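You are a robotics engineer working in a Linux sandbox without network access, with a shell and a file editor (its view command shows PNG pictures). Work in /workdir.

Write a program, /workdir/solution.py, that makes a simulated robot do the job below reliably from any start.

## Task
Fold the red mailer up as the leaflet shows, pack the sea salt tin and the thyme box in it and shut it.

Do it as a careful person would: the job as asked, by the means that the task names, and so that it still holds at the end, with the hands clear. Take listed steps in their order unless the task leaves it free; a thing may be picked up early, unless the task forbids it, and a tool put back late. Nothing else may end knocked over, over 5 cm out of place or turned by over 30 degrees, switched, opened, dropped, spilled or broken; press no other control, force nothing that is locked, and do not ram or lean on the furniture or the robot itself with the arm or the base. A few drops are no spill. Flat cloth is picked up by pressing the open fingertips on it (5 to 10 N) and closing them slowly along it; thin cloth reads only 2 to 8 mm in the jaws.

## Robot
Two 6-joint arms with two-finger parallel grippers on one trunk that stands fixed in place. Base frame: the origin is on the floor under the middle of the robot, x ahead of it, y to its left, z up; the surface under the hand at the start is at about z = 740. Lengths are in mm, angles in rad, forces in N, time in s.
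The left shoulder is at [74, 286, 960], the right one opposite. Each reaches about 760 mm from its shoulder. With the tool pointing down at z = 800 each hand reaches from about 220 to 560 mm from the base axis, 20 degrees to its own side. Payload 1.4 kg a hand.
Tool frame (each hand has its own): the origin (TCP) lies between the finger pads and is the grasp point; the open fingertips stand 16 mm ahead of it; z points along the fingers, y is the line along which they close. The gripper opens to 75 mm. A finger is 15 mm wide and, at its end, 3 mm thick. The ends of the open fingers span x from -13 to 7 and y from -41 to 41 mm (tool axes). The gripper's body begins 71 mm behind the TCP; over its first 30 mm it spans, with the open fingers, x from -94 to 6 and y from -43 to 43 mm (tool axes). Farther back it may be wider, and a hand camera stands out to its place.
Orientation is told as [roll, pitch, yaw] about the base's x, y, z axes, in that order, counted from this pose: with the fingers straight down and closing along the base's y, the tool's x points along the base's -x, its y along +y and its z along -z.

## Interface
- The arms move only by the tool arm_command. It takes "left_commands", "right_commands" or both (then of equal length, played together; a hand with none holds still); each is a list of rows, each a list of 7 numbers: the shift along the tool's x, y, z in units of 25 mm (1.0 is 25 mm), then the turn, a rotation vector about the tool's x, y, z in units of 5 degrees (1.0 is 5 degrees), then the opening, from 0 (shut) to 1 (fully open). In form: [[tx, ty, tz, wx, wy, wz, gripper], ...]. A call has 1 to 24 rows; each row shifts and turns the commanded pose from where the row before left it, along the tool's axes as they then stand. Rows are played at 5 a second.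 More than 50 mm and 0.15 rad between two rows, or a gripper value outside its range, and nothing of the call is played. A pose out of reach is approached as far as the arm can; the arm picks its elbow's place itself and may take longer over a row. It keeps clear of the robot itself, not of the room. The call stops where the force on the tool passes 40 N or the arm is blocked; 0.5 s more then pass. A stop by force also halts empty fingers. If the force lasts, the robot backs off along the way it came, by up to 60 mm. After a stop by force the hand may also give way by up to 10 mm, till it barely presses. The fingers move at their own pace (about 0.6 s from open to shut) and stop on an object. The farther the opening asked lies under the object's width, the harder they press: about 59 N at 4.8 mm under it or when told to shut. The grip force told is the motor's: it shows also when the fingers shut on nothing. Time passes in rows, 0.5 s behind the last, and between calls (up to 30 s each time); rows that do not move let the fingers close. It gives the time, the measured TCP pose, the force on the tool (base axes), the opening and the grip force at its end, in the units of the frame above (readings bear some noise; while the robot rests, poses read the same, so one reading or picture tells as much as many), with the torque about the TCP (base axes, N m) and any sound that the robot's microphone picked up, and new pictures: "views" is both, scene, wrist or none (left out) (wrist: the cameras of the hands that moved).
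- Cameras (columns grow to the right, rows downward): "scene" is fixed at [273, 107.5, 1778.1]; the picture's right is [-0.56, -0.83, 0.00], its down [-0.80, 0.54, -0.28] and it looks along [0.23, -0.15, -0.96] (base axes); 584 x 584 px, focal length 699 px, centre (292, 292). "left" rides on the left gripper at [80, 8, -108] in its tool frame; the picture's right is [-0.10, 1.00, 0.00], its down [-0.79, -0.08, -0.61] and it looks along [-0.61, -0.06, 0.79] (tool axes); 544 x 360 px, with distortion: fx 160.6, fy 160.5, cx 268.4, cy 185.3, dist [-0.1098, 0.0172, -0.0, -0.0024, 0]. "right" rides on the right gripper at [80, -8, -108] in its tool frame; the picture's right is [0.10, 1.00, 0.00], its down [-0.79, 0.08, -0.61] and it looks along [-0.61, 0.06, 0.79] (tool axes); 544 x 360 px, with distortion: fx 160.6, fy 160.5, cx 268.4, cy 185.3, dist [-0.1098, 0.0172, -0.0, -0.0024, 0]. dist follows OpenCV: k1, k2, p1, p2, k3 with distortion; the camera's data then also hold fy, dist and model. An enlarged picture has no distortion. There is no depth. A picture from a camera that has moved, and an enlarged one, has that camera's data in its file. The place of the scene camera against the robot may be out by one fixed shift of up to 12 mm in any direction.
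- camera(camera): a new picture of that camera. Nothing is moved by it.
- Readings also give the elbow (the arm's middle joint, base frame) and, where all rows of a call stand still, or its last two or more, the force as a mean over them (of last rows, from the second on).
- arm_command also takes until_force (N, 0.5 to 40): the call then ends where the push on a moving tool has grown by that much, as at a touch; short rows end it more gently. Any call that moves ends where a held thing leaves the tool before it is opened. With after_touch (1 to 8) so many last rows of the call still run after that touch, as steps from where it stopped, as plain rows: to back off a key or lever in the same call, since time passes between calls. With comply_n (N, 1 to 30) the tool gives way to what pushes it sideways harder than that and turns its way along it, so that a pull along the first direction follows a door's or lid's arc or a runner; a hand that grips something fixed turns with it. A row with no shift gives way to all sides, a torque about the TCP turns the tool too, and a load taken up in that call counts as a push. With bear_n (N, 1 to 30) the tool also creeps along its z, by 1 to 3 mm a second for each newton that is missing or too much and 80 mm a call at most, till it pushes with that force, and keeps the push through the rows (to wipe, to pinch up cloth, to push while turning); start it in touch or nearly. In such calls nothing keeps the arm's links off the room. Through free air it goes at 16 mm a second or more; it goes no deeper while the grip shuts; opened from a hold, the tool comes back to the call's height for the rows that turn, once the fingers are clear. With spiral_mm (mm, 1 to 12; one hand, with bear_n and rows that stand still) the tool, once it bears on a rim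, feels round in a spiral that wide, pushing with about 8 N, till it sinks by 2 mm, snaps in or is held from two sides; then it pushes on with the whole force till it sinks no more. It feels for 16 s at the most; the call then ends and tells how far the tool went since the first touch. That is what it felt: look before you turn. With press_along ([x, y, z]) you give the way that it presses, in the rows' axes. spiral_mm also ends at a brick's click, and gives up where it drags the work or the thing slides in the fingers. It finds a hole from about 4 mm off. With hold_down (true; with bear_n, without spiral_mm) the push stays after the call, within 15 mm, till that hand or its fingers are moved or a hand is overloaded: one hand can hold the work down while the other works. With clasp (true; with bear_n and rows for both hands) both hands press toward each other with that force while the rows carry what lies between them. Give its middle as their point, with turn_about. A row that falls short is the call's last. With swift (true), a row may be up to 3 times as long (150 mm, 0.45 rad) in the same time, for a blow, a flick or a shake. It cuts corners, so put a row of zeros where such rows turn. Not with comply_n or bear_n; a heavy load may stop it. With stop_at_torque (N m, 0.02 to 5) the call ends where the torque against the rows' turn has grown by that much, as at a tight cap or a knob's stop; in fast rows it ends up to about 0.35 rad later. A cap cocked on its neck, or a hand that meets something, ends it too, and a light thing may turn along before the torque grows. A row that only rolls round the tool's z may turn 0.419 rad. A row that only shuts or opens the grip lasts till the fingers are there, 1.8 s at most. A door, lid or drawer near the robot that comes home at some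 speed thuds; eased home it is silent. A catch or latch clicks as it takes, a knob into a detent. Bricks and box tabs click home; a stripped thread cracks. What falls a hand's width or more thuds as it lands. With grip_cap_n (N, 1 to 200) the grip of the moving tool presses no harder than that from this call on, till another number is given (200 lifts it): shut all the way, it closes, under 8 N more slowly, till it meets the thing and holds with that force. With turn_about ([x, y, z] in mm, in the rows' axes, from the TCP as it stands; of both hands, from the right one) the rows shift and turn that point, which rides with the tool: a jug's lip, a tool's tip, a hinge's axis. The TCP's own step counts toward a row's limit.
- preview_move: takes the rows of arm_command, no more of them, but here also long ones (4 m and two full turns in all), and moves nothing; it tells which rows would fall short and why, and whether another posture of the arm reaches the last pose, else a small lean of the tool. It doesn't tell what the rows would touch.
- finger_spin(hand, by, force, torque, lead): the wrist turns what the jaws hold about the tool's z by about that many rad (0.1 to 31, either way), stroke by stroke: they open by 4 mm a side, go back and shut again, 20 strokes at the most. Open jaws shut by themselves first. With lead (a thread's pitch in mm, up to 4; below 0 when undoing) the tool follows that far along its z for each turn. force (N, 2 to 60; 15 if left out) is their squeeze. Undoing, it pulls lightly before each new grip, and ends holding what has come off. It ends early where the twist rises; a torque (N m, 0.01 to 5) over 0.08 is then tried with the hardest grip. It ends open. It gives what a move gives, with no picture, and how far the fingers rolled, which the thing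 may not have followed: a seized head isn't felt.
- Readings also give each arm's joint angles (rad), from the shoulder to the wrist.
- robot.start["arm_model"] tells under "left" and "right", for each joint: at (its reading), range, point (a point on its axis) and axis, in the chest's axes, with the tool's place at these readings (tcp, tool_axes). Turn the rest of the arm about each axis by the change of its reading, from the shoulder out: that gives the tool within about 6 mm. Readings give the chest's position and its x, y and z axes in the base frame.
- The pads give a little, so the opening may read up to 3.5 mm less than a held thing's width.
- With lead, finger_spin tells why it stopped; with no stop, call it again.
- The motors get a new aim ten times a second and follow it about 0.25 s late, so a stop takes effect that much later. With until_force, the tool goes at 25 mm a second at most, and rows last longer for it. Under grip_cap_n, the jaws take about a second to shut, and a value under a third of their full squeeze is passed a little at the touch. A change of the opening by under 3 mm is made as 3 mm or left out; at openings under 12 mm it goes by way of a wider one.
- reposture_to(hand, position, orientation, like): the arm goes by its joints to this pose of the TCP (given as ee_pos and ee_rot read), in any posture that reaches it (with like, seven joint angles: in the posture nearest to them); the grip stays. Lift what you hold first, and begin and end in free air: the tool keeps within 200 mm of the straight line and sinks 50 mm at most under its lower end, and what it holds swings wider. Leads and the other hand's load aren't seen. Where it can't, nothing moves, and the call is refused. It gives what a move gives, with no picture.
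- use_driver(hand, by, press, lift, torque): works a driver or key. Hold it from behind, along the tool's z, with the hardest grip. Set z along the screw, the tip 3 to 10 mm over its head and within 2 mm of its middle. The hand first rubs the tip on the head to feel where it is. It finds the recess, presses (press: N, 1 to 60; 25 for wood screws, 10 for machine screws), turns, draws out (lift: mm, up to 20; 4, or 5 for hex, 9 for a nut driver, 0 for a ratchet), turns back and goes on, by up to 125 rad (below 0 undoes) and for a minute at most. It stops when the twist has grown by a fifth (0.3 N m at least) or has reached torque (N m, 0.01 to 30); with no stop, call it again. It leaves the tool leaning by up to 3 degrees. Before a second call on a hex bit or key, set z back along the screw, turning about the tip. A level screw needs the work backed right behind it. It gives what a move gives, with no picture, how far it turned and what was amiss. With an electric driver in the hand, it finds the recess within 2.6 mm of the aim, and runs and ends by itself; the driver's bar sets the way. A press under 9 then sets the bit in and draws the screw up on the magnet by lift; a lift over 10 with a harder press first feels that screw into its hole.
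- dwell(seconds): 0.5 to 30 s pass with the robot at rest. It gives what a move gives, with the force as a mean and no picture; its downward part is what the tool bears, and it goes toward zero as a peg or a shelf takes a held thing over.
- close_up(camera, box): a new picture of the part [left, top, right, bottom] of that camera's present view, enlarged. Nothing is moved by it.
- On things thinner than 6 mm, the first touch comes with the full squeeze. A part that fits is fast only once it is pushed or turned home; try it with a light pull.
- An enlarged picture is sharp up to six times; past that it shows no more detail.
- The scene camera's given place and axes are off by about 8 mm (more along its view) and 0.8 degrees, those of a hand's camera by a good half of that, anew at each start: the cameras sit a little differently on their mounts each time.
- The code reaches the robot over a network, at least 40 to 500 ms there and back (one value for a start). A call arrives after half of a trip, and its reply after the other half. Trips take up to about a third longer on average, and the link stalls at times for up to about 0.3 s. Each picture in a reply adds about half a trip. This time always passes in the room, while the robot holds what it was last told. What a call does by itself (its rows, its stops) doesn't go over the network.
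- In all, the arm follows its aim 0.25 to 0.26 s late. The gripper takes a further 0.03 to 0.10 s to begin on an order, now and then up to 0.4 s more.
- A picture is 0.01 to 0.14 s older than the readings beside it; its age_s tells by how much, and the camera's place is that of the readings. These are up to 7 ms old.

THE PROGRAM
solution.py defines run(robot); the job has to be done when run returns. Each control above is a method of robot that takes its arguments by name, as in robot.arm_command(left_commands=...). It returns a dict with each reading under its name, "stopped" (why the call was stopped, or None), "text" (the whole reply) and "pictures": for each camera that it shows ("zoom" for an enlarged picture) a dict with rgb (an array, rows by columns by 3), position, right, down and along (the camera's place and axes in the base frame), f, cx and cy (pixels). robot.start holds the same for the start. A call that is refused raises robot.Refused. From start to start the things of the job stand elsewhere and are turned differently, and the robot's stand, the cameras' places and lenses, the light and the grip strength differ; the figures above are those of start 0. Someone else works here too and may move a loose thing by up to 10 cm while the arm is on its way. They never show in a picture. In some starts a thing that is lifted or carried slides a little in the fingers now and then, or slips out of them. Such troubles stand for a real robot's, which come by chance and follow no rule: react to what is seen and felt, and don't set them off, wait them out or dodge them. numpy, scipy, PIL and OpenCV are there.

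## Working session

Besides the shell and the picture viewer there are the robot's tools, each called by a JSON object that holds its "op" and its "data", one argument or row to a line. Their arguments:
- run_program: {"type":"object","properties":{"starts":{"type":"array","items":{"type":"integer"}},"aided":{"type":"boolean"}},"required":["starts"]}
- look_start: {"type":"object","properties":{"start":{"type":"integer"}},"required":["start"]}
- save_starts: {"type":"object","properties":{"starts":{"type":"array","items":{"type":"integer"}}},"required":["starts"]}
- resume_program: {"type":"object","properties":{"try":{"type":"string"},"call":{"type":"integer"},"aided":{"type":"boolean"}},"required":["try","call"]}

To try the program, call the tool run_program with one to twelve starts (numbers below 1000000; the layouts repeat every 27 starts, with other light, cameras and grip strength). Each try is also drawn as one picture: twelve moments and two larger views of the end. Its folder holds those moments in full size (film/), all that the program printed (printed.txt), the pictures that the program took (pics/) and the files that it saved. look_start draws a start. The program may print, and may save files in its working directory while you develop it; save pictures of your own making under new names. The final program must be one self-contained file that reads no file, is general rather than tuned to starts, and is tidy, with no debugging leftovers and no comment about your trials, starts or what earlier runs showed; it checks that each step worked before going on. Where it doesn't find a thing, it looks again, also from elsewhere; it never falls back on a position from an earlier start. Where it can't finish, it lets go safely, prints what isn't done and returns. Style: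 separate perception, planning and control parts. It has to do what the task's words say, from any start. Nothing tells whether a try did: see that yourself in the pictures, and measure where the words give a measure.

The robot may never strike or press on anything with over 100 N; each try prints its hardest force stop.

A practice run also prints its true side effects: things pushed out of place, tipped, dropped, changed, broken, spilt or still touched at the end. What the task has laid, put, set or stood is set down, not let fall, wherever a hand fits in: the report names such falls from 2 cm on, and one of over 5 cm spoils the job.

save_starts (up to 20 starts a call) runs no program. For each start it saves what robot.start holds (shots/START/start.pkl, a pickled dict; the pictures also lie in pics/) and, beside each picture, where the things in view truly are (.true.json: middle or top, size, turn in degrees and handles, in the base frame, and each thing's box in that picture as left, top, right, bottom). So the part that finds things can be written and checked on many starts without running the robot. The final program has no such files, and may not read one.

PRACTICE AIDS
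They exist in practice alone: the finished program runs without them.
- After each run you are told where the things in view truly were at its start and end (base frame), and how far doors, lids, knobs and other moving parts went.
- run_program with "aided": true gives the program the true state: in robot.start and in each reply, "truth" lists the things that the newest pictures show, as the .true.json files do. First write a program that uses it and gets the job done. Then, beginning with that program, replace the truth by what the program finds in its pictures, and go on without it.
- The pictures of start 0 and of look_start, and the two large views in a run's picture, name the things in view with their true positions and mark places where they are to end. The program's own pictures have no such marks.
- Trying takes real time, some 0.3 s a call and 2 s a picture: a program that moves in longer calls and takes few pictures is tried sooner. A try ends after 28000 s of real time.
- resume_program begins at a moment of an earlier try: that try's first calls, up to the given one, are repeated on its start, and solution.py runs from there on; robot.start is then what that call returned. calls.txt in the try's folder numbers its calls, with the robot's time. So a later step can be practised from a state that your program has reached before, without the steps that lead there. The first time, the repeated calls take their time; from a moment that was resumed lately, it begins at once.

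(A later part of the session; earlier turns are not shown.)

```bash
cd /workdir && cp src_071/plan.py src/plan.py && cat src/blank.py src/plan.py
```

```text
# ---------------------------------------------------------------- the mailer
# Mailer frame: origin under the middle of its floor, u to the right, v toward the lid, w up.

COUNTER = 740.0
BOARD = 3.0
HALF_DEPTH = 52.5
SET = 0.59          # the share of a fold that stays when the crease springs back

# name: (parent, point on the crease, direction of the crease, outline), all in the flat blank.
CENTRAL = {
    'floor': (None, None, None, [(88.2, -52.5), (88.2, 52.5)]),
    'front': ('floor', (0, -52.5), (-1, 0), [(0, -101.6), (6, -103.4), (9.7, -107.3), (11, -112.5),
                                            (85, -112.5), (85, -52.5)]),
    'back': ('floor', (0, 52.5), (1, 0), [(85, 52.5), (85, 113.6)]),
    'lid': ('back', (0, 113.6), (1, 0), [(77, 113.6), (77, 215.2)]),
    'tuck': ('lid', (0, 215.2), (1, 0), [(72.1, 215.2), (72.1, 247.6), (70.5, 255.5), (66.3, 262.2),
                                        (58.4, 267.6), (50.2, 269.2)]),
}
LATERAL = {
    'outer': ('floor', (88.2, 0), (0, -1), [(88.2, -52.3), (93.3, -53.7), (149.3, -53.7), (149.3, 53.7),
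                                           (93.3, 53.7), (88.2, 52.3)]),
    'top': ('outer', (149.3, 0), (0, -1), [(149.3, -49.4), (156, -49.1), (156, 49.1), (149.3, 49.4)]),
    'inner': ('top', (156, 0), (0, -1), [(156, -49.1), (214, -46.4), (214, 46.4), (156, 49.1)]),
    'front_ear': ('front', (85, 0), (0, -1), [(85, -110.6), (107.3, -109.3), (132.6, -94.9), (132.6, -59.6),
                                             (128.8, -55.8), (85, -55.8)]),
    'back_ear': ('back', (85, 0), (0, -1), [(85, 55.8), (128.8, 55.8), (132.6, 59.6), (132.6, 94.9),
                                           (107.3, 109.3), (85, 110.6)]),
    'wing': ('lid', (77, 0), (0, -1), [(77, 116.3), (85.5, 117.4), (94.3, 121), (103.3, 127.4), (110.8, 134.6),
                                      (120, 146), (128.1, 158.4), (128.1, 189.5), (77, 208)]),
}


def all_panels():
    """Both halves of the blank; the panels of the sides are named (name, -1) and (name, 1)."""
    panels = {}
    for name, (parent, point, axis, half) in CENTRAL.items():
        outline = half + [(-u, v) for u, v in half[::-1] if u]
        panels[name] = (parent, point, axis, np.array(outline, float))
    for name, (parent, point, axis, outline) in LATERAL.items():
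        for s in (-1, 1):
            panels[name, s] = (parent if parent in CENTRAL else (parent, s), (s * point[0], 0), (0, s * axis[1]),
                               np.array([(s * u, v) for u, v in outline[::s]], float))
    return panels


PANELS = all_panels()
HINGES = list(PANELS)[1:]
FREEDOMS = ['x', 'y', 'lift', 'yaw', 'tip', 'roll'] + HINGES
FLAT = dict.fromkeys(FREEDOMS, 0.0)


def place(x, y, yaw):
    return pose(turn(Z, yaw), [x, y, COUNTER])


def footing(state):
    return place(state['x'], state['y'], state['yaw'])


def frame(state):
    """The pose of the mailer's floor. A half-made mailer may tip about its back or front crease."""
    tilt = rotvec(np.radians([-state['tip'], state['roll'], 0]))
    return footing(state) @ shift(state['lift'] * Z) @ about(np.copysign(HALF_DEPTH, state['tip']) * Y, tilt)


def panel_poses(angles):
    """For each panel the pose that takes it from the flat blank to its folded place (angles in degrees)."""
    poses = {'floor': np.eye(4)}
    for name in HINGES:
        parent, point, axis, _ = PANELS[name]
        poses[name] = poses[parent] @ about((*point, BOARD / 2), turn((*axis, 0), angles.get(name, 0)))
    return poses


def border_points(spacing=5):
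    """Points round all panels of the blank: panel number, place, outward normal, and whether on a cut edge."""
    rows = []
    outlines = [panel[3].astype(np.float32) for panel in PANELS.values()]
    for number, outline in enumerate(outlines):
        for a, b in zip(outline, np.roll(outline, -1, 0)):
            count = int(np.linalg.norm(b - a) / spacing)
            normal = unit([b[1] - a[1], a[0] - b[0]])
            for point in a + np.outer(np.arange(count) + 0.5, b - a) / max(count, 1):
                cut = all(cv2.pointPolygonTest(other, tuple(point + normal), False) < 0 for other in outlines)
                on_tab = abs(point[0]) > 213 and 14 < abs(point[1]) < 40
                if not on_tab:
                    rows.append((number, (*point, BOARD / 2), (*normal, 0), cut))
    return [np.array(column) for column in zip(*rows)]


def hangs_on(name, hinge):
    return name is not None and (name == hinge or hangs_on(PANELS[name][0], hinge))


# An item's frame: origin under its middle, y along its length. Its hue weighs red, green and blue.
Item = collections.namedtuple('Item', 'name side width length label hue')
ITEMS = [Item('sea salt tin', -1, 52, 84, (42, 73), (-1, 0, 1)),
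         Item('thyme box', 1, 48, 90, (39, 79), (-0.8, 1.2, -0.4))]
ITEM_HEIGHT = 18.0


# ---------------------------------------------------------------- planning
# Hand poses are given in the mailer's frame for the right hand (s = 1) and mirrored for the left (s = -1).

Move = collections.namedtuple('Move', 'goal gap force at step rows', defaults=(None, None, (0, 0, 0), TIP, 30, 1))

SURVEYS = [(430, -60, 200, 20, 0, -90), (330, 130, 170, 10, -25, -90), (230, 20, 170, 0, 0, -90)]
WATCH = (230, 30, 130, 25, 0, -90)
PEEK = (125, -15, 100, 15, 0, -150)
CALIBRATION = [(20, 40, 70, 10, -20, 35), (110, -50, 110, 10, 20, 15), (20, 60, 120, -20, -35, -60),
               (0, 40, 70, -20, -20, -145), (100, -30, 80, 45, 25, -165), (100, -40, 120, 35, -30, -130),
               (-20, 70, 70, 45, -30, -130), WATCH]
DRAG_SPOTS = np.array([(u, v, BOARD) for u in range(-130, 131, 20) for v in (-30, 0, 30)]
                      + [(u, v, BOARD) for u in (-195, -175, 175, 195) for v in (-25, 0, 25)]
                      + [(u, v, BOARD) for u in range(-60, 61, 20) for v in (-85, -65, 70, 95, 130, 160, 190)])

# panel: (hand, where one finger presses, way to the edge, side of the camera, lean, distance to the edge, swing)
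FLIPS = {('inner', 1): (1, (152, 0), X, -Y, 8, 61, 45), 'front': (1, (40, -47), -Y, X, 15, 60, 45),
         'back': (1, (100, 45), Y, X, 15, 60, 54), ('inner', -1): (-1, (-152, 0), -X, -Y, 12, 61, 45)}

# By the back wall's angle: where the fingertip pushes (u, distance from the crease), its bearing and its slope.
BACK_HAND = {20: (102, 120, 15, 25), 35: (94, 120, 20, 20), 50: (88, 118, 32, 18), 70: (84, 112, 45, 20),
             90: (55, 85, 56, 30), 110: (5, 56, 58, 42), 125: (-10, 54, 58, 53), 145: (-10, 54, 58, 62)}

# By a flap's angle: the outward lean, backward lean and heading of the hand that pushes it.
EAR_HAND = {'back_ear': {-20: (38, 5, -110), 10: (31, 1, -139), 30: (28, -8, -163), 50: (18, -46, -138),
                         72: (21, -44, -133), 100: (25, -46, -112), 135: (8, -46, -90)},
            'front_ear': {0: (34, -14, 18), 70: (44, -2, 8), 140: (37, 3, -13)}}
WING_HAND = {0: (51, 2, -92), 70: (52, -14, -95), 140: (42, -44, -104), 170: (35, -50, -106)}
OVERFOLDS = {'back_ear': 154, 'front_ear': 149, 'wing': 156}


def tilted(s, u, v, w, out, back, heading, at=TIP):
    """The hand with its point at (u, v, w), leaning outward and toward the lid, its camera on the heading's side."""
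    rot = rotvec(np.radians([-back, s * out, 0])) @ turn(Z, 270 + s * (heading - 90)) @ TOOL_DOWN
    return pose(rot, [s * u, v, w] - rot @ at)


def pointing(point, z, x, at=TIP):
    """The hand with its point at a place, its fingers along z and its camera toward x."""
    z = unit(z)
    y = unit(np.cross(z, x))
    rot = np.stack([np.cross(y, z), y, z], 1)
    return pose(rot, point - rot @ at)


def slanted(point, bearing, slope, camera=1):
    """The hand reaching a point from a bearing and at a slope, with its camera to one side."""
    body = turn(Z, bearing) @ turn(Y, -slope) @ X
    return pointing(point, -body, camera * turn(Z, bearing - 90) @ X)


def up(height, tool):
    return shift(height * Z) @ tool


def back_off(distance, tool):
    return tool @ shift(-distance * Z)


def blend(a, b, share, at=TIP):
    """A pose between two others; the point at goes straight."""
    rot = a[:3, :3] @ rotvec(rotlog(a[:3, :3].T @ b[:3, :3]) * share)
    return pose(rot, apply(a, at) * (1 - share) + apply(b, at) * share - rot @ at)


def mix(a, b, share):
    return blend(a, b, np.clip(share, 0, 1), np.zeros(3))


def lookup(x, table):
    """The row of a table {x: row} at any x."""
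    return [np.interp(x, list(table), column) for column in zip(*table.values())]


def in_thirds(rows):
    return [lookup(k / 3, dict(enumerate(rows))) for k in range(3 * len(rows) - 2)]


def spot_of(where):
    return {'x': where[0, 3], 'y': where[1, 3], 'yaw': np.degrees(np.arctan2(where[1, 0], where[0, 0]))}


def apart(a, b):
    """How far two places on the counter differ, a degree counting as two millimetres."""
    change = spot_of(inverse(a) @ b)
    return np.linalg.norm([change['x'], change['y'], 2 * change['yaw']])


def crease_moment(length, angle):
    """What it takes (N mm) to hold a crease at an angle."""
    return 0.9 * length * np.clip(angle / 40, 0, 1)


class Bench:
    """Where on the counter each stage of the work is done."""

    def __init__(self, edge, taken):
        self.edge, self.taken = edge, taken
        room = room_from(taken) - room_from(~taken)
        far = np.vstack([outline for where in self.flat_places(0, 0) for outline in self.flat_outlines(where)])
        points = np.vstack([far[far[:, 0] > 200], [(10, 300, 0), (10, -300, 0)]])
        needs = np.r_[[6] * (len(points) - 2), 75, 75]

        def cost(spot):
            lack = np.maximum(0, needs - room[cell_of(points + (*spot, 0))])
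            return lack[:-2].max() ** 2 + (lack[-2:] ** 2).sum() + 0.1 * ((spot[0] - 390) ** 2 + spot[1] ** 2)

        nearest = max(edge + 74, 350)
        x, y = min(itertools.product(np.arange(nearest, max(nearest, 390) + 1, 4), range(-80, 81, 5)), key=cost)
        self.flip, _, self.swing, self.push = self.flat_places(x, y)
        self.fold, self.pack = place(max(400, edge + 68), y, -90), place(max(420, edge + 72), 0, -90)

    @staticmethod
    def flat_places(x, y):
        return place(x, y, -113), place(x - 12, y, -97), place(min(x - 30, 365), y, -72), place(x - 15, y + 10, -126)

    @staticmethod
    def flat_outlines(where):
        return footprint({**FLAT, **spot_of(where)})

    def next_stroke(self, now):
        """Where one drag should take the flat blank. It makes large turns about its middle, clear of the leaflet."""
        yaw, left = spot_of(now)['yaw'], spot_of(inverse(now) @ self.flip)['yaw']
        if abs(left) < 62:
            return self.flip
        middle = self.flip[:3, 3] + 20 * X
        if np.linalg.norm(apply(now, 45 * Y) - middle) < 45:
            yaw += left / np.ceil(abs(left) / 58)
        return place(*middle[:2], yaw) @ shift(-45 * Y)

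    def needed(self, now):
        """The cells that the blank and the hands will pass over."""
        way = [now]
        while way[-1] is not self.flip:
            way.append(self.next_stroke(way[-1]))
        way += [self.swing, self.push]
        hulls = [np.vstack(self.flat_outlines(mix(a, b, k / 4))) for a, b in zip(way, way[1:]) for k in range(1, 5)]
        zones = [(self.fold, (-290, -110), (290, 60)), (self.fold, (-130, 0), (130, 300)),
                 (self.push, (90, 130), (200, 220)), (self.flip, (-90, -165), (60, 0))]
        hulls += [apply(where, corners((*low, 0), (*high, 0))) for where, low, high in zones]
        return np.any([cover(hull) for hull in hulls], 0)

    def parking(self, model, now, needed):
        """A place for an item out of the way and within reach, lying along the way to the arm."""
        room = room_from(needed | self.taken | (MAP[..., 0] < self.edge))
        reach = MAP[..., :2] - model.kin.base[:2]
        distance = np.linalg.norm(reach, axis=2)
        merit = (np.minimum(room, 68) - 0.02 * np.linalg.norm(MAP - now[:3, 3], axis=2)
                 - np.abs(distance - distance.clip(290, 560)) - np.maximum(0, np.abs(reach[..., 1]) - 170))
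        best = np.unravel_index(merit.argmax(), merit.shape)
        return place(*MAP[best][:2], np.degrees(np.arctan2(*reach[best][::-1])) - 90)


def item_corners(item, where):
    return apply(where, corners((-item.width / 2, -item.length / 2, 0), (item.width / 2, item.length / 2, 0)))


ITEM_GRASP = tilted(1, 0, -9, 5, 0, -30, -90)


def easier_end(model, where, state):
    """The item's frame, turned so that the hand reaches its grasp best, clear of the mailer, and with what ease."""
    raised = np.array([point[:2] for point in np.vstack(footprint(state)) if point[2] > COUNTER + 30] + [(0, 0)])

    def ease(option):
        bulk = apply(option @ ITEM_GRASP, [(100, 0, -110), (0, 0, -85), (-80, 0, -60)])
        clearance = np.linalg.norm(bulk[:, None, :2] - raised, axis=2).min()
        return min(clearance / 100 - 0.45, *(model.ease(up(height, option @ ITEM_GRASP)) for height in (0, 70)))

    return max(((option, ease(option)) for option in (where, where @ pose(turn(Z, 180)))), key=lambda pair: pair[1])


def way_into_reach(model, where, state, taken):
    """The shortest clear shift that brings an item to where the arm grasps it at ease."""
    room = room_from(taken | cover(np.vstack(footprint(state))))

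    def merit(way):
        passed = room[cell_of(where[:3, 3] + np.outer([0.4, 0.7, 1], way))]
        return (min(0.4, easier_end(model, shift(way) @ where, state)[1]) + np.minimum(passed, 60).mean() / 60
                - np.linalg.norm(way) / 2000)

    return max(([x, y, 0] for x in range(-180, 91, 30) for y in range(-120, 121, 40)), key=merit)


def pull_path(model, where, way):
    """Poses in which a fingertip on top of an item slides it along a way."""
    def hand(point):
        back = (model.kin.base - point)[:2]
        return slanted(point, np.degrees(np.arctan2(*back[::-1])),
                       np.interp(np.linalg.norm(back), [220, 450, 740], [105, 80, 25]), -np.sign(model.kin.base[1]))

    return [hand(where[:3, 3] + ITEM_HEIGHT * Z + step) for step in np.linspace((0, 0, 0), way, 7)]


def drag_paths(state, goal):
    """For each hand, the poses in which its fingertip takes a flat part of the blank along to the goal."""
    poses = panel_poses(state)
    raised = [panel[3].astype(np.float32) for name, panel in PANELS.items() if poses[name][2, 2] < 0.998]
    spots = [spot for spot in DRAG_SPOTS if all(cv2.pointPolygonTest(r, tuple(spot[:2]), True) < -12 for r in raised)]
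    ways = np.array([apply(mix(footing(state), goal, k / 6), spots) for k in range(7)])
    cost = {s: (np.linalg.norm(ways[..., :2] - (395, -s * 150), axis=2) ** 4).mean(0) for s in (-1, 1)}
    between = (ways[:, :, None, 1] - ways[:, None, :, 1]).min(0)
    total = cost[-1][:, None] + cost[1] + 1e7 * np.maximum(0, 190 - between) ** 2
    return {s: [pointing(point, (max(0, point[0] - 430) / 300, s * max(0.3, 0.5 + s * point[1] / 400), -1),
                         (-1, -0.4 * s, 0)) for point in ways[:, spot]]
            for s, spot in zip((-1, 1), np.unravel_index(total.argmin(), total.shape))}


FLIP_HOLDER = slanted((-62, -8, BOARD), 190, 50, -1)


def flip_moves(name):
    """One finger holds the blank down; the other squeezes a flap's edge, and swings up till the crease yields."""
    _, spot, out, camera, lean, length, swing = FLIPS[name]
    z = turn(np.cross(Z, camera), lean) @ -Z
    finger, wide, middle = -np.sign(np.cross(z, camera) @ out), min(STROKE, length + 12), np.array([6, 0, 16])

    def pressing(gap):
        return middle + finger * (gap / 2 + 1.5) * Y

    def hand(angle, gap, height=0):
        point = np.array([*spot, BOARD + height])
        return about(point, turn(np.cross(out, Z), angle)) @ pointing(point, z, camera, pressing(gap))

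    at = pressing(length + 6)
    return {'approach': [Move(hand(-2, wide, 60), wide, at=middle), Move(hand(-2, wide, 8), at=middle, step=12)],
            'press': [Move(hand(-2, wide), at=middle, step=3), Move(force=-15 * Z, at=middle, rows=3)],
            'squeeze': [Move(gap=length - 11, force=-15 * Z, at=middle, rows=0),
                        Move(hand(-2, length + 6), force=-25 * Z, at=at, rows=5)],
            'swing': [Move(hand(swing, length + 6), force=-25 * Z, at=at)],
            'release': [Move(at=at, rows=2), Move(hand(swing - 3, wide, 8), wide, at=at, rows=3),
                        Move(hand(swing - 35, wide, 60))]}


def front_moves(angle, swing, rest):
    """The left hand forks the front wall's raised edge, and folds it over while it turns the blank into reach."""
    pitch, gap = 52, 32
    depth = np.clip((60 * sincos(angle)[0] - 6) / sincos(pitch)[0], 6, 22)

    def hand(fold, where=np.eye(4)):
        grasp = pointing((-32, depth - 112.5, BOARD / 2), (*sincos(28), 0), -X)
        return where @ panel_poses({'front': fold})['front'] @ grasp

    tips = apply(hand(pitch), corners((-4, -gap / 2 - 2.5, 16), (6, gap / 2 + 2.5, 16)))
    lowest = tips[tips[:, 2].argmin()]
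    fork = shift((0, -108.5 - lowest[1], 2 - lowest[2])) @ hand(pitch)
    return {'approach': [Move(up(30, back_off(60, fork)), gap), Move(back_off(25, fork), step=15)],
            'fork': [Move(fork, step=6)],
            'grasp': [Move(gap=0, rows=0), Move(hand(pitch), force=-2 * Z, rows=4)],
            'fold': [Move(up(1, hand(min(fold, 151), mix(np.eye(4), swing, (fold - 50) / 80))), force=-fold / 40 * Z)
                     for fold in range(60, 161, 10)],
            'return': [Move(up(1, hand(fold, mix(swing, rest, (146 - fold) / 60)))) for fold in (125, 105, 85)],
            'release': [Move(gap=30, rows=2), Move(back_off(60, hand(85, rest)))]}


BACK_HOLDER = slanted((-80, -22, BOARD), 200, 34, -1)


def back_push(angle, extra=0):
    sine, cosine = sincos(angle)
    u, radius, bearing, slope = lookup(angle, BACK_HAND)
    point = (u, HALF_DEPTH + radius * cosine + 4 * sine, BOARD / 2 + radius * sine - 4 * cosine)
    force = np.array([0, -sine, cosine]) * (crease_moment(170, angle) / radius + extra)
    return Move(slanted(point, bearing, slope), force=force, step=10, rows=3 if extra else 1)


def overfold(state):
    """How far the back wall is pushed over. Past 135 degrees its ears bend back, which tells the angle too."""
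    return (state['back'] + 135 - state['back_ear', 1] / 2.2) / 2


def back_moves():
    """The right hand gets under the raised lid and pushes the back wall over, in stages."""
    return {'approach': [Move(slanted((190, 170, 70), 20, 45), 0), Move(slanted((160, 185, 12), 15, 28))],
            'enter': [Move(slanted((112, 174, 12), 15, 28), step=12)],
            'stages': [[back_push(angle) for angle in range(end - 20, end + 1, 10)] for end in (40, 70, 100, 130)],
            'release': [Move(back_push(angle).goal, step=10) for angle in (125, 105, 85, 65)]
            + [Move(slanted((180, 130, 100), 25, 35))]}


def on_front_wall(s, angle):
    """The grasp by which a hand moves the mailer and holds it down."""
    return panel_poses({'front': angle})['front'] @ pointing((s * 48, -96, BOARD / 2), (*sincos(-s * 44), 0), s * X)


def flap_moves(s, push, now, stages, entry):
    """A fingertip comes from the side behind a flap, pushes it round in stages, and follows it back."""
    start = push(min(-35, now - 25), 7).goal
    return {'approach': [Move(shift((s * u, v, w)) @ start, 0) for u, v, w in entry] + [Move(start, step=15)],
            'stages': [[push(angle) for angle in stage] for stage in stages],
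            'release': [Move(push(angle).goal, step=12) for angle in (stages[-1][-1] - 20, 115, 90, 60)]
            + [Move(shift((s * 60, 0, 30)) @ push(60).goal)]}


def ear_moves(name, s, state, limit):
    end = 1 if name == 'back_ear' else -1

    def push(angle, wide=0):
        (sine, cosine), radius = sincos(angle), np.interp(angle, [40, 100], [31, 35]) + wide
        point = 85 + radius * cosine + 5 * sine, end * (55 - radius * sine + 5 * cosine), 16
        way = np.array([-s * sine, -end * cosine, -0.5 * np.clip(angle / 100 - 0.4, 0, 1)])
        return Move(tilted(s, *point, *lookup(angle, EAR_HAND[name])), force=way * crease_moment(55, angle) / radius,
                    step=10)

    stages = [(-20, -5, 10, 25), (35, 45), (55, 70), (85, 100), (115, 130), np.linspace(140, limit, 2)]
    return flap_moves(s, push, state[name, s], stages, [(40, 0, 78), (40, 0, 8)])


def wing_moves(s, state, limit):
    lid = panel_poses(state)['lid'] @ inverse(panel_poses({'back': 90})['lid'])

    def push(angle, wide=0):
        (sine, cosine), radius = sincos(angle), 36 + wide
        point = apply(lid, (77 + radius * cosine + 5 * sine, HALF_DEPTH - radius * sine + 5 * cosine, 108))
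        return Move(tilted(s, *point, *lookup(angle, WING_HAND)),
                    force=np.array([-s * sine, -cosine, 0]) * crease_moment(90, angle) / radius, step=10)

    stages = [range(-8, 83, 15), np.linspace(97, limit, 5), [limit]]
    return flap_moves(s, push, state['wing', s], stages, [(80, -60, 10), (50, 0, 10)])


def upright_moves(s, state):
    """A push on the lid's wing from behind stands the back wall up straight."""
    def hand(u, v, w):
        return tilted(s, u, v, w, 50, -8, -80)

    behind = max(110, apply(panel_poses(state)['wing', s], (s * 128, 190, 0))[1] + 25)
    beside = Move(tilted(s, 190, 20, 145, 40, -15, -60), 0)
    return {'push': [beside, Move(hand(168, behind, 135)), Move(hand(106, behind, 122)),
                     Move(hand(106, 47, 128), step=10)],
            'release': [Move(hand(106, 85, 133), step=10), Move(hand(168, 95, 135)), beside]}


def side_finger(s, u, w, tilt, gap, force=(0, 0), **pace):
    """The inner fingertip at (u, w) across a side of the mailer, the hand tilted outward."""
    v, lean = lookup(u, {100: (-12, -25), 190: (-2, -12)})
    at = np.array([1, s * gap / 2, 16])
    return Move(about((s * u, 0, w), turn(Y, s * tilt)) @ tilted(s, u, v, w, 0, lean, -90, at), gap,
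                (s * force[0], 0, force[1]), at, **pace)


def side_path(s, distance, rows, effort=1):
    """The fingertip stays on one point of the inner wall through rows of (outer, top, inner, tilt, gap)."""
    moves = []
    for outer, top, inner, tilt, gap in in_thirds(rows):
        wall = panel_poses({('outer', s): outer, ('top', s): top, ('inner', s): inner})['inner', s]
        u, _, w = apply(wall, (s * (156 + distance), 0, -2))
        sine, cosine = sincos(min(175, outer + top + inner / 2))
        push = effort * (crease_moment(105, outer) / (68 + distance) + crease_moment(70, 2 * top) / (distance + 7))
        moves.append(side_finger(s, s * u, w, tilt, gap, (-push * sine, push * cosine), step=12))
    return moves


def lift_moves(s, inner):
    """A fingertip gets under a side and lifts it far enough to stay half raised. The broken crease gives first."""
    bent = np.clip(inner / SET + 15, 50, 75)
    rows = [(0, 0, 20, 56, 0), (10, 5, 0.8 * bent, 56, 0), (25, 8, bent, 56, 0), (55, 8, bent, 56, 0),
            (82, 8, bent, 50, 0)]
    return {'approach': [side_finger(s, 235, 60, 45, 0), side_finger(s, 228, 8, 56, 0)],
            'enter': [side_finger(s, 203, 8, 56, 0, step=8)],
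            'raise': side_path(s, 44, rows),
            'release': side_path(s, 44, rows[:1:-1], 0) + [side_finger(s, 225, 80, 45, 0)]}


def roll_moves(s, outer, curled):
    """A fingertip rolls the inner wall over the ears, and the jaws draw its tabs down into their slots."""
    finger = functools.partial(side_finger, s)
    if curled:
        stages = [[(outer, 30, 73, 45, 40), (86, 30, 73, 32, 40)], [(86, 30, 73, 32, 40), (90, 85, 70, 25, 30)]]
        entry = [finger(160, 110, 45, 40)]
    else:
        stages = [[(28, 0, 20, 56, 10), (60, 2, 22, 52, 40), (86, 5, 25, 35, 40)],
                  [(86, 5, 25, 35, 40), (88, 40, 40, 32, 35), (90, 95, 50, 25, 30)]]
        entry = [finger(225, 90, 45, 10), finger(205, 45, 56, 10)]
    return {'approach': entry + side_path(s, 12, stages[0][:1], 0),
            'stages': [side_path(s, 12, stage) for stage in stages],
            'above': [finger(150, 110, 0, 48), finger(58, 85, 0, 48)],
            'straddle': [finger(58, 46, 0, 48, (0, -2), rows=5), finger(56, 12, 0, 48, (1, -2), step=6)],
            'narrow': [finger(65, 13, 0, 30, rows=3)],
            'squeeze': [finger(85, 13, 0, 0, rows=3), finger(85, 13, 0, 0, rows=6)],
            'ease': [finger(85, 12, 0, 0, rows=5)],
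            'draw': [finger(85, 7, 0, 0, (0, -force), rows=5) for force in (12, 18, 24)],
            'regrip': [finger(85, 12, 0, 0, rows=3), finger(80, 14, 0, 18, rows=4), finger(80, 20, 0, 18, rows=2),
                       finger(85, 20, 0, 0, rows=7)]}


def seat_moves(s, u):
    """Both fingertips press on the top of a side wall."""
    hand = tilted(s, u, -10, 65, 0, -25, -90, np.array([4, 0, 16]))
    return {'approach': [Move(up(25, hand), 0), Move(up(7, hand), step=8)],
            'press': [Move(hand, step=3), Move(force=-24 * Z, rows=12)]}


def berth(item):
    """An item's place in the box: against the back wall, leaving a gap in front for the tuck."""
    return shift((item.side * 33, 49.5 - item.length / 2, BOARD))


def lies_inside(where, state):
    return (np.abs((inverse(footing(state)) @ where)[:2, 3]) < (70, 35)).all()


def lies_neatly(item, where, state):
    """Whether an item in the box leaves room for the other one, for the wing and for the tuck."""
    u, v, _ = (apply(inverse(footing(state)), item_corners(item, where)) * (item.side, 1, 1)).T
    return -4 < u.min() and u.max() < 73 and v.min() > -49


def stow_path(item, where, state):
    """Poses in which the open fingertips, on top of an item in the box, slide it to its berth."""
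    goal = footing(state) @ shift(3 * Y) @ berth(item)
    start = min(where, where @ pose(turn(Z, 180)), key=lambda option: apart(option, goal))
    return [mix(start, goal, k / 4) @ tilted(1, 0, -12, ITEM_HEIGHT, 0, -32, -90) for k in range(5)]


def pack_moves(item, grasp):
    """The item goes in tilted, so that the outer finger clears the side wall."""
    def hand(u, v, height):
        return pose(turn(Y, -item.side * 12), (item.side * u, v, 8 + height)) @ grasp

    v = berth(item)[1, 3] + 1.5
    return {'beside': [Move(shift((item.side * 215, -25, 10)) @ grasp), Move(hand(200, -25, 72))],
            'over': [Move(hand(34, -20, 72))],
            'align': [Move(hand(33, 2, 64), step=12)],
            'lower': [Move(hand(33, 2, 3), step=8), Move(hand(33, v, 2), rows=2)],
            'rest': [Move(hand(33, v, 0), force=-3 * Z, rows=2)],
            'release': [Move(gap=item.width - 3, force=-3 * Z, rows=0), Move(gap=item.width + 8, rows=3),
                        Move(hand(33, v, 70), step=15), Move(hand(60, -40, 85))]}


def on_tuck(s, lid, tuck, back=90):
    grasp = pointing((s * 36, 248, BOARD / 2), (*sincos(180 + s * 58), 0), s * X)
    return panel_poses({'back': back, 'lid': lid, 'tuck': tuck})['tuck'] @ grasp


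def tuck_moves(s):
    """The lid is leaned back while the tuck is bent, so that the hand hardly has to turn."""
    folds = [(np.interp(tuck, [0, 40, 80, 115], [-2, -5, -20, -45]), tuck) for tuck in range(15, 116, 10)]
    return {'fold': [Move(on_tuck(s, lid, tuck), force=turn(X, lid) @ Y * min(2.6, tuck / 25)) for lid, tuck in folds],
            'return': [Move(on_tuck(s, lid, tuck)) for lid, tuck in ((-30, 100), (-15, 85), (-5, 70))]}


WALL_HOLDER = tilted(-1, 85, -15, 65, 35, -10, -90)


def lean_moves():
    """A finger behind the upright lid leans it forward."""
    way = [(175, 90, 152, -12), (55, 103, 149, -12), (55, 45, 142, -3), (55, 4, 127, 0), (55, 48, 152, -8),
           (190, 50, 160, -10)]
    return [Move(tilted(1, u, v, w, 12, back, 0), 0, step=15) for u, v, w, back in way]


def lid_moves(state):
    """The jaws pinch lid and tuck into a V and steer the tuck in behind the front wall; one finger presses home."""
    def finger(point, tilt, gap, which, force=(0, 0, 0), **pace):
        at = np.array([4, which * (gap / 2 + 1), 16])
        return Move(about(point, turn(X, tilt)) @ tilted(1, *point, 30, 0, 0, at), gap, force, at, **pace)

    def spot(panel, v, lid, tuck=0):
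        return apply(panel_poses({'back': 90, 'lid': lid, 'tuck': tuck})[panel], (0, v, -1))

    def bend(lid, tuck, tilt, gap=62, share=1, rows=1):
        point = spot('tuck', 250, lid, tuck)
        levers = np.cross(X, point - [spot('lid', 113.6, lid), spot('lid', 215.2, lid)])
        moments = crease_moment(180, 1.5 * (lid - state['lid'])), share * crease_moment(144, tuck - state['tuck'])
        return finger(point, tilt, gap, 1, np.linalg.solve([X, *levers], [0, *moments]), step=8, rows=rows)

    def steer(lid, rows=1):
        return bend(lid, 118, max(-12, lid - 28), 39, 0.6, rows)

    def press(lid, tilt, gap, force, **pace):
        return finger(spot('lid', 181, lid), tilt, gap, -1, -force * Z, **pace)

    lid, tuck, leaning = state['lid'], state['tuck'], max(10, state['lid'] + 6)
    start, away = spot('tuck', 250, lid, tuck), turn(X, lid + tuck) @ Y
    rows = [(lid, tuck, 15), (lid + 4, 95, 5), (leaning, 118, max(-12, leaning - 28))]
    return {'approach': [finger(start + offset, 15, 62, 1) for offset in (25 * away + (130, 0, 15), 15 * away)],
            'bend': [bend(*row) for row in in_thirds(rows)],
            'pinch': [steer(leaning, 6)],
            'steer': [[steer(angle) for angle in angles] for angles in (np.linspace(leaning, 46, 7), range(50, 71, 4))],
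            'change': [press(72, 24, 46, 4, rows=3), press(73, 15, 70, 4, rows=3)],
            'above': [finger((u, -5, 115), 15, 70, -1) for u in (130, 0)],
            'lower': [press(angle, 15, 70, 5) for angle in range(75, 91, 3)],
            'press': [press(90, 15, 70, 20, rows=12)]}
```

```bash
cd /workdir && cat src/ctl.py src/eyes.py
```

```text
# ---------------------------------------------------------------- control

SLIP = re.compile(r'row (\d+).*left the tool')


class Trouble(Exception):
    """Something did not go as planned."""


def steps_between(a, b, length, angle):
    return int(max(np.linalg.norm(a[:3, 3] - b[:3, 3]) / length,
                   np.linalg.norm(rotlog(a[:3, :3].T @ b[:3, :3])) / angle)) + 1


def pace(a, b, count):
    """The shares of a move at which its rows end: even, but shorter as the hand comes down to the counter."""
    top, bottom = apply(a, TIP)[2] - COUNTER, apply(b, TIP)[2] - COUNTER
    shares = [0.0]
    while shares[-1] < 1 - 1e-6:
        height = top + (bottom - top) * shares[-1]
        shares.append(shares[-1] + min(1 / count, max(4, height / 4) / max(top - bottom, 1)))
    return np.array(shares[1:]) / shares[-1]


def within_limits(poses, plan):
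    """The plan with each step that is too long for one row cut up."""
    out = []
    for step in plan:
        count = max(steps_between(a, b, 47, 0.145) for a, (b, _) in zip(poses, step))
        out += [[(blend(a, b, k / count), gap) for a, (b, gap) in zip(poses, step)] for k in range(1, count)] + [step]
        poses = [b for b, _ in step]
    return out


class Arm:
    """Turns true poses and forces of one hand into rows, making up for the joints' friction and softness."""

    def __init__(self, side, start):
        self.side = side
        self.model = ArmModel(side, start)
        self.rows = []
        self.sense = np.zeros(6)
        self.force, self.at = np.zeros(3), TIP
        self.gap = STROKE
        self.read(start)
        self.restart()

    def read(self, reply):
        self.reading = read_pose(reply, self.side)
        self.motors = self.model.kin.solve(self.reading)[0]
        self.width = reply[self.side + '_finger_gap']
        self.felt = np.array(reply[self.side + '_wrist_force'])

    def restart(self):
        """Go on from the measured pose, as the robot does after a stop."""
        self.command = self.reading
        self.sense, self.trim, self.force = np.zeros(6), np.zeros(6), np.zeros(3)
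        self.aim = self.pose

    @property
    def pose(self):
        return self.model.true_pose(self.motors, self.sense, self.force, self.at)

    def to(self, goal=None, gap=None, force=(0, 0, 0), at=TIP, step=30.0, rows=1):
        """Queue a straight move; gap and force change evenly along it, or at once if it is to have no rows."""
        goal = self.aim if goal is None else goal
        gap = self.gap if gap is None else gap
        force, at = np.asarray(force, float), np.asarray(at, float)
        last = self.model.nearest(self.aim, self.at)
        for share in pace(self.aim, goal, max(rows, steps_between(self.aim, goal, step, 0.11))) if rows else ():
            q = self.model.nearest(blend(self.aim, goal, share, at), at)
            self.sense = np.clip(self.sense + (q - last) * 700, -1, 1)
            self.trim = self.trim * np.exp(-np.abs(q - last).max() / 0.3)
            last = q
            order = self.model.order(q + self.trim, self.sense, self.force + (force - self.force) * share,
                                     self.at + (at - self.at) * share)
            self.queue(self.model.off_the_stand(order), self.gap + (gap - self.gap) * share)
        self.aim, self.gap, self.force, self.at = goal, gap, force, at
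        return self

    def queue(self, command, gap):
        self.rows.append((command, gap))

    def row(self, command, gap):
        """The robot's row from the pose last asked for to the next."""
        change = inverse(self.command) @ command
        self.command = command
        return [*(change[:3, 3] / 25).tolist(), *(np.degrees(rotlog(change[:3, :3])) / 5).tolist(),
                float(np.clip(gap / STROKE, 0, 1))]

    def miss(self):
        """How far the tool's working point is from its aim."""
        return apply(self.pose, self.at) - apply(self.aim, self.at)

    def correct(self, gain=0.8):
        """Queue a row that takes up what the joints lack of the aim."""
        q = self.model.nearest(self.aim, self.at)
        lack = q - self.model.joints(self.pose)[0]
        turning = (lack * self.sense < 0.7 * np.abs(lack)) & (np.abs(lack) > 0.004)
        self.sense = np.where(turning, 0.85 * np.sign(lack), self.sense)
        self.trim = self.trim + lack * np.where(turning, 0.4 * gain, gain)
        return self.to(force=self.force, at=self.at)


class Rig:
    """Both arms and the link to the robot."""

    def __init__(self, robot):
        self.robot = robot
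        self.arms = {-1: Arm('left', robot.start), 1: Arm('right', robot.start)}
        self.clicks = 0

    def play(self, **options):
        """Send the queued moves of both arms together."""
        busy = [arm for arm in self.arms.values() if arm.rows]
        count = max((len(arm.rows) for arm in busy), default=0)
        plan = [[arm.rows[min(k, len(arm.rows) - 1)] for arm in busy] for k in range(count)]
        for arm in busy:
            arm.rows = []
        while plan:
            plan = within_limits([arm.command for arm in busy], plan)
            rows = {arm.side + '_commands': [arm.row(*step[n]) for step in plan[:24]] for n, arm in enumerate(busy)}
            reply = self.ask('arm_command', **rows, **options)
            if any(int(lack) > 25 for lack in re.findall(r'short by (\d+)', reply['text'])):
                raise Trouble('a pose was out of reach')
            if slip := SLIP.search(reply['stopped'] or ''):
                self.take_up([arm for arm in self.arms.values() if arm not in busy])
            plan = plan[min(int(slip[1]), len(plan) - 1) if slip else 24:]

    def take_up(self, idle):
        """A stop lets both arms go slack: those that stood still push again as they did."""
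        for arm in self.arms.values():
            arm.rows = [(mix(arm.reading, arm.command, k / 4), arm.gap) for k in range(1, 5) if arm in idle]
            arm.command = arm.reading
        self.play()

    def ask(self, control, **arguments):
        """Call one of the robot's controls, and note the readings and sounds that come back."""
        try:
            reply = getattr(self.robot, control)(**arguments)
        except self.robot.Refused as refusal:
            raise Trouble(refusal) from None
        self.clicks += sum(line.count('click') for line in reply['text'].splitlines() if line.startswith('heard'))
        for arm in self.arms.values():
            if arm.side + '_ee_pos' in reply:
                arm.read(reply)
        if reply.get('stopped') and not SLIP.search(reply['stopped']):
            for arm in self.arms.values():
                arm.restart()
            raise Trouble(reply['stopped'])
        return reply

    def settle(self, *arms, within=1.5, tries=4):
        """Play, then correct until the hands are at their aims."""
        self.play()
        for _ in range(tries):
            off = [arm.correct() for arm in arms if np.linalg.norm(arm.miss()) > within]
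            if not off:
                break
            self.play()


class Eyes:
    """Takes pictures, and knows where each camera truly is."""

    SCENE_SPREAD = [7] * 3 + [12] * 3

    def __init__(self, rig):
        self.rig = rig
        self.hands = {arm.side: arm for arm in rig.arms.values()}
        self.lenses = rig.robot.start['pictures']
        self.scene_errors = np.zeros(6)

    def locate_scene(self):
        camera = camera_pose(self.lenses['scene']) @ nudge(self.scene_errors)
        return camera, nudge_effects(camera)

    def locator(self, name, picture=None):
        if name == 'scene':
            return self.locate_scene
        arm = self.hands[name]
        motors = arm.model.kin.solve(camera_pose(picture) @ inverse(arm.model.mount))[0] if picture else arm.motors
        return functools.partial(arm.model.camera, motors, arm.sense, arm.force, arm.at)

    def view(self, name, points=None):
        """A whole picture, or a close-up of some points; None if these are out of the camera's sight."""
        self.rig.play()
        if points is None:
            picture = self.rig.ask('camera', camera=name)['pictures'][name]
        else:
            size = np.array(self.lenses[name]['rgb'].shape[1::-1])
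            pixels = project(self.lenses[name], apply(inverse(self.locator(name)()[0]), points))
            low, high = np.clip(pixels.min(0) - 15, 0, size), np.clip(pixels.max(0) + 15, 0, size)
            if (high - low).min() < 35:
                return None
            picture = self.rig.ask('close_up', camera=name, box=[int(n) for n in (*low, *high)])['pictures']['zoom']
        solids = [solid for arm in self.hands.values() for solid in arm.model.solids(arm.pose, arm.width)]
        slack = 1 + np.linalg.norm(self.hands[name].force) / 6 if name in self.hands else 1
        return View(name, picture, self.locator(name, picture), solids, slack)

    def views(self, points=None, *sides):
        """What the scene camera and the cameras of the hands, or of one, show."""
        names = ['scene'] + [self.rig.arms[s].side for s in sides or self.rig.arms]
        return [view for name in names if (view := self.view(name, points))]

    def align(self, name, views, state):
        """Set an arm's joint offsets roughly, so that the mailer's outline covers the red in its camera's views."""
        errors, views = self.hands[name].model.errors, [view for view in views if view.name == name]

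        def score(offsets):
            errors[list(offsets)] = list(offsets.values())
            for view in views:
                view.pose = view.locate()[0]
            return overlap(views, state)

        steps = {3: 32, 4: 32, 5: 32, 0: 16, 1: 16}
        score(climb(score, dict.fromkeys(steps, 0), steps, 3)[0])

    def calibrate(self, views):
        """Fit the errors of arms and cameras to views of the flat blank. Gives its state, if all views agree."""
        unknown = {name: (arm.model.errors, ArmModel.MEAN, ArmModel.SPREAD) for name, arm in self.hands.items()}
        unknown['scene'] = self.scene_errors, np.zeros(6), self.SCENE_SPREAD
        guess = search_mailer(views[:3], FLAT)
        guess = climb(functools.partial(overlap, views[:1]), guess, {'x': 8, 'y': 8, 'yaw': 2}, 2)[0]
        for name in self.hands:
            self.align(name, views, guess)
        spreads = {**dict.fromkeys(FREEDOMS, 0.01), 'x': 30, 'y': 30, 'yaw': 10, **dict.fromkeys(HINGES, 0.1)}
        state, tally = fit_mailer(views, guess, guess, spreads, (24, 20, 16, 12, 8, 6, 4, 3, 2, 2), unknown)
        if (tally[:, 0] + 10 > 0.55 * tally[:, 1]).all() and tally[:, 0].sum() > 0.75 * tally[:, 1].sum():
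            for arm in self.hands.values():
                arm.aim = arm.pose
            return state
        for errors, mean, _ in unknown.values():
            errors[:] = mean
        return None
```

```bash
cd /workdir && sed -n 1,330p src/job.py
```

```text
class Worker:
    """Keeps track of the mailer and the items, and has the hands' basic skills."""

    def __init__(self, robot):
        self.rig = Rig(robot)
        self.arms = self.rig.arms
        self.eyes = Eyes(self.rig)
        self.state = {**FLAT, 'x': 385, 'y': 0, 'yaw': -90}
        self.expected = {}
        self.locked = {('top', -1): 0, ('top', 1): 0}
        self.places = {}
        self.holds = {}
        self.bench = None

    def go(self, s, *moves, within=None):
        """Queue moves that are given in the mailer's frame, or within another."""
        where = footing(self.state) if within is None else within
        for move in moves:
            self.arms[s].to(*move._replace(goal=None if move.goal is None else where @ move.goal,
                                           force=where[:3, :3] @ move.force))

    def do(self, s, moves, **options):
        self.go(s, *moves)
        self.rig.play(**options)

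    def reach(self, s, moves, within=2, tries=3):
        self.go(s, *moves)
        self.rig.settle(self.arms[s], within=within, tries=tries)

    def approach(self, s, moves):
        """Bring a hand up to the mailer, and make sure that this is still where it was."""
        before = footing(self.state)
        self.reach(s, moves)
        self.look()
        if apart(before, footing(self.state)) > 7:
            raise Trouble('the mailer has moved')

    def touch(self, s, hand, force):
        self.arms[s].to(hand, step=4).to(force=-force * Z, rows=4)

    def lift_off(self, s, height=70):
        arm = self.arms[s].to(rows=3)
        arm.to(up(12, arm.aim), step=6).to(up(height - 12, arm.aim))

    def stand_by(self, *sides, where=WATCH):
        middle = place(np.clip(self.state['x'], 375, 440), np.clip(self.state['y'], -120, 120), -90)
        for s in sides or self.arms:
            if s not in self.holds:
                self.arms[s].to(middle @ tilted(s, *where), 0)

    def let_go(self, *sides):
        """Open the hands that hold the mailer and take them away from it."""
        for s in sides or self.arms:
            if held := self.holds.pop(s, None):
                arm = self.arms[s].to(rows=3).to(gap=30, rows=3)
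                arm.to(up(60, arm.aim) if held == 'front' else back_off(80, arm.aim), step=15)
                self.stand_by(s)
                self.rig.play()

    def withdraw(self):
        """From wherever they are, the hands set down what they carry, open a little and back away."""
        for s, arm in sorted(self.arms.items(), key=lambda pair: pair[0] in self.holds):
            held = self.holds.pop(s, None)
            with contextlib.suppress(Trouble):
                if held in ITEMS:
                    self.set_down(held, 85)
            with contextlib.suppress(Trouble):
                arm.to(arm.pose, rows=2).to(gap=min(STROKE, arm.width + 20), rows=3)
                arm.to(up(10, back_off(60, arm.aim)), step=12).to(up(40, arm.aim))
                self.rig.play(grip_cap_n=200)
            with contextlib.suppress(Trouble):
                self.stand_by(s)
                self.rig.play()

    def overview(self, where):
        for s, arm in self.arms.items():
            arm.to(place(385, 0, -90) @ tilted(s, *where), 0)
        return self.eyes.views()

    def survey(self):
        """Find the flat blank, calibrate arms and cameras on it, find the items and map the counter."""
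        for where in SURVEYS:
            views = self.overview(where)
            for s, arm in self.arms.items():
                for hand in CALIBRATION + SURVEYS[:1]:
                    arm.to(place(385, 0, -90) @ tilted(s, *hand), step=40)
                    views.append(self.eyes.view(arm.side))
            views.append(self.eyes.view('scene'))
            if state := self.eyes.calibrate(views):
                break
        else:
            raise Trouble('the flat mailer was not found')
        self.state = state
        for item in ITEMS:
            self.search(item, views[-1:])
        self.bench = Bench(*map_counter(views, state, self.places.values()))

    def look(self):
        """Bring the mailer's state up to date from where the hands are; failing that, search for it."""
        guess = {**self.state, **self.expected}
        points = np.vstack(footprint(self.state) + footprint(guess))
        locked = {**self.locked, 'front': 89.5} if 'front' in self.holds.values() else self.locked
        state = track_mailer(self.eyes.views(points), self.state, self.expected, locked)
        state = state or track_mailer(self.eyes.views(), self.state, self.expected, locked, 120)
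        if not state:
            raise Trouble('the mailer was lost from sight')
        self.state, self.expected = state, {}

    def review(self):
        self.stand_by()
        self.look()

    def recover(self):
        """Get clear and find the mailer again, if need be from elsewhere."""
        self.withdraw()
        for where in [WATCH] + SURVEYS:
            with contextlib.suppress(Trouble):
                self.stand_by(where=where)
                return self.look()
        raise Trouble('the mailer was not found')

    def sight(self, item, guess):
        """The item's pose, if a close-up shows it near a guess; the hand's own camera counts first when near."""
        arm = self.arms[item.side]
        near = np.linalg.norm((arm.aim - guess)[:3, 3]) < 180
        for name in (arm.side, 'scene') if near else ('scene', arm.side):
            if view := self.eyes.view(name, apply(guess, corners((-55, -65, 0), (55, 65, ITEM_HEIGHT)))):
                where, clarity = fit_item([view], item, guess, {'x': 4, 'y': 4, 'yaw': 6})
                if clarity > 0.45:
                    return where
        return None

    def search(self, item, views=()):
        """Find an item on the counter, in views at hand or else in new ones from several places."""
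        for batch in itertools.chain([views], map(self.overview, SURVEYS)):
            for view in batch:
                guess, match = search_item(view, item)
                if match > 0.12 and (where := self.sight(item, guess)) is not None:
                    self.places[item] = where
                    return
        raise Trouble(f'the {item.name} was not found')

    def confirm(self, item, where):
        """Where the item lies, a hand being about to touch it; trouble if that is not where it was."""
        self.places.pop(item, None)
        seen = self.sight(item, where)
        if seen is not None:
            self.places[item] = seen
        if seen is None or apart(seen, where) > 25:
            raise Trouble(f'the {item.name} has moved')
        return seen

    def slide(self, paths, force):
        """The hands press their fingertips down and take what is under them along the paths."""
        rows = max(steps_between(*path[:2], 12, 0.1) for path in paths.values())
        for s, path in paths.items():
            self.touch(s, path[0], force)
            pushes = [force * (0.6 * unit(apply(b, TIP) - apply(a, TIP)) - Z) for a, b in zip(path, path[1:])]
            self.arms[s].to(force=pushes[0], rows=2)
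            for hand, push in zip(path[1:], pushes):
                self.arms[s].to(hand, force=push, rows=rows)
        self.rig.play()
        for s in paths:
            self.arms[s].to(self.arms[s].pose, force=-force * Z, rows=2)
            self.lift_off(s)

    def pick(self, item):
        """Take an item off the counter, first sliding it into reach if need be."""
        arm = self.arms[item.side]
        for _ in range(3):
            if item not in self.places:
                self.search(item)
            where, ease = easier_end(arm.model, self.places[item], self.state)
            if ease > 0.12:
                break
            way = way_into_reach(arm.model, where, self.state, self.bench.taken)
            self.rig.settle(arm.to(up(40, pull_path(arm.model, where, way)[0]), 0))
            path = pull_path(arm.model, self.confirm(item, where), way)
            del self.places[item]
            self.rig.settle(arm.to(up(8, path[0])))
            self.slide({item.side: path}, 6)
        else:
            raise Trouble(f'the {item.name} is out of reach')
        arm.to(up(90, where @ ITEM_GRASP), STROKE).to(up(45, where @ ITEM_GRASP))
        grasp = self.confirm(item, where) @ ITEM_GRASP
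        del self.places[item]
        self.rig.settle(arm.to(up(22, grasp)))
        self.rig.settle(arm.to(grasp), tries=2)
        arm.to(gap=0, rows=0).to(rows=6)
        self.rig.play(grip_cap_n=12)
        self.holds[item.side] = item
        arm.to(up(12, grasp), step=6)
        self.check_held(item)

    def check_held(self, item):
        self.rig.play()
        if abs(self.arms[item.side].width - item.width) > 8:
            self.holds.pop(item.side, None)
            raise Trouble(f'the {item.name} is not in the hand')

    def set_down(self, item, height):
        """Carry the item in hand at a height to a place out of the way, and lay it there."""
        arm = self.arms[item.side]
        where = self.bench.parking(arm.model, arm.aim, self.bench.needed(footing(self.state)))
        arm.to(up(COUNTER + height - (arm.aim @ inverse(ITEM_GRASP))[2, 3], arm.aim), step=15)
        arm.to(up(height, where @ ITEM_GRASP), step=20).to(up(12, where @ ITEM_GRASP), step=15)
        self.rig.settle(arm, within=3)
        self.check_held(item)
        arm.to(where @ ITEM_GRASP, force=-2 * Z, step=4).to(gap=item.width - 3, rows=0).to(gap=STROKE, rows=4)
        arm.to(up(80, arm.aim), step=20)
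        self.holds.pop(item.side, None)
        self.confirm(item, where)

    def hold_front(self, s, goal):
        """A hand takes the mailer by its front wall, moves it to the goal and holds it down there."""
        if self.holds.get(s) == 'front':
            return
        if self.holds:
            self.let_go()
            self.look()
        self.approach(s, [Move(up(55, on_front_wall(s, self.state['front'])), 34)])
        self.reach(s, [Move(on_front_wall(s, self.state['front']), step=12)], 1.5, 2)
        self.do(s, [Move(gap=0, rows=7), Move(rows=2)], grip_cap_n=200)
        self.holds[s] = 'front'
        self.expected.update(spot_of(goal))
        for k in range(1, 5):
            self.go(s, Move(on_front_wall(s, 89.5)), within=mix(footing(self.state), goal, k / 4))
        self.rig.settle(self.arms[s])
        self.go(s, Move(force=-18 * Z, rows=4))
        self.look()
        if apart(footing(self.state), goal) > 20:
            raise Trouble('the front wall is not held')

    def hold_tuck(self, s):
        """A hand takes the tuck by its faces."""
        def grasp():
            return on_tuck(s, self.state['lid'], self.state['tuck'], self.state['back'])

        self.approach(s, [Move(shift(s * 50 * X) @ back_off(70, grasp()), 40), Move(back_off(55, grasp()))])
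        self.do(s, [Move(grasp(), step=12), Move(gap=0, rows=8), Move(rows=2)], grip_cap_n=200)
        self.holds[s] = 'tuck'

    def hold_side_wall(self):
        """The left hand holds the mailer down by the top of its side wall."""
        self.let_go()
        self.review()
        self.approach(-1, [Move(shift(-70 * X) @ up(30, WALL_HOLDER), 0), Move(up(10, WALL_HOLDER), step=15)])
        self.reach(-1, [Move(up(6, WALL_HOLDER))], 1.5)
        self.touch(-1, footing(self.state) @ WALL_HOLDER, 20)
        self.holds[-1] = 'side'

    def push_through(self, s, stages, within, seconds):
        """Push a flap round stage by stage, and hold it there till its crease has set."""
        for stage in stages:
            self.reach(s, stage, within, 1)
        self.rig.ask('dwell', seconds=seconds)


class Job(Worker):
    """The steps of the leaflet, each with the check that tells whether it is done."""

    def __init__(self, robot):
        super().__init__(robot)
        self.packed = set()
        self.limits = {(flap, s): angle for flap, angle in OVERFOLDS.items() for s in (-1, 1)}
        self.pressed_home = False

    def steps(self):
        """Each step's name, check and action."""
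        def step(name, check, action, *arguments):
            return name, functools.partial(check, *arguments), functools.partial(action, *arguments)

        def past(angle):
            return lambda hinge: self.state[hinge] > angle

        yield 'look round', lambda: self.bench, self.survey
        for item in ITEMS:
            yield step(f'put the {item.name} aside', self.is_aside, self.put_aside, item)
        for panel in FLIPS:
            yield step('break the creases', self.is_flipped, self.flip, panel)
        yield 'raise the front wall', lambda: self.state['front'] > 68, self.raise_front
        yield 'raise the back wall', lambda: self.state['back'] > 82, self.raise_back
        for s in (1, -1):
            for ear in EAR_HAND:
                yield step('fold the ears in', past(84), self.fold_ear, (ear, s))
            yield step('raise the outer walls', past(28), self.lift_side, ('outer', s))
            yield step('roll the side walls in', self.is_rolled, self.roll_side, s)
        for item in ITEMS:
            yield step(f'pack the {item.name}', self.packed.__contains__, self.pack, item)
        yield 'fold the tuck', lambda: self.state['tuck'] > 50, self.fold_tuck
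        for s in (-1, 1):
            yield step('fold the wings', past(86), self.fold_wing, ('wing', s))
        yield 'shut the lid', self.is_shut, self.shut

    def complete(self, check, action, tries=5):
        """Act until the check holds, starting afresh after any trouble."""
        reason = 'it does not hold'
        for _ in range(tries):
            if check():
                return
            try:
                action()
            except Trouble as trouble:
                reason = trouble
                self.recover()
        if not check():
            raise Trouble(reason)

    def is_aside(self, item):
        return item in self.places and not (cover(item_corners(item, self.places[item]), 3)
                                            & self.bench.needed(footing(self.state))).any()

    def put_aside(self, item):
        self.pick(item)
        self.set_down(item, 12)
        self.stand_by(item.side)

    def bring_blank(self):
        """Two fingertips drag the blank to where it is first folded."""
        for _ in range(8):
            if apart(footing(self.state), self.bench.flip) < 20:
                return
            before, goal = footing(self.state), self.bench.next_stroke(footing(self.state))
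            paths = drag_paths(self.state, goal)
            for s, path in paths.items():
                self.arms[s].to(up(80, path[0]), 0).to(up(8, path[0]), step=15)
            self.rig.settle(*self.arms.values(), within=2)
            self.look()
```

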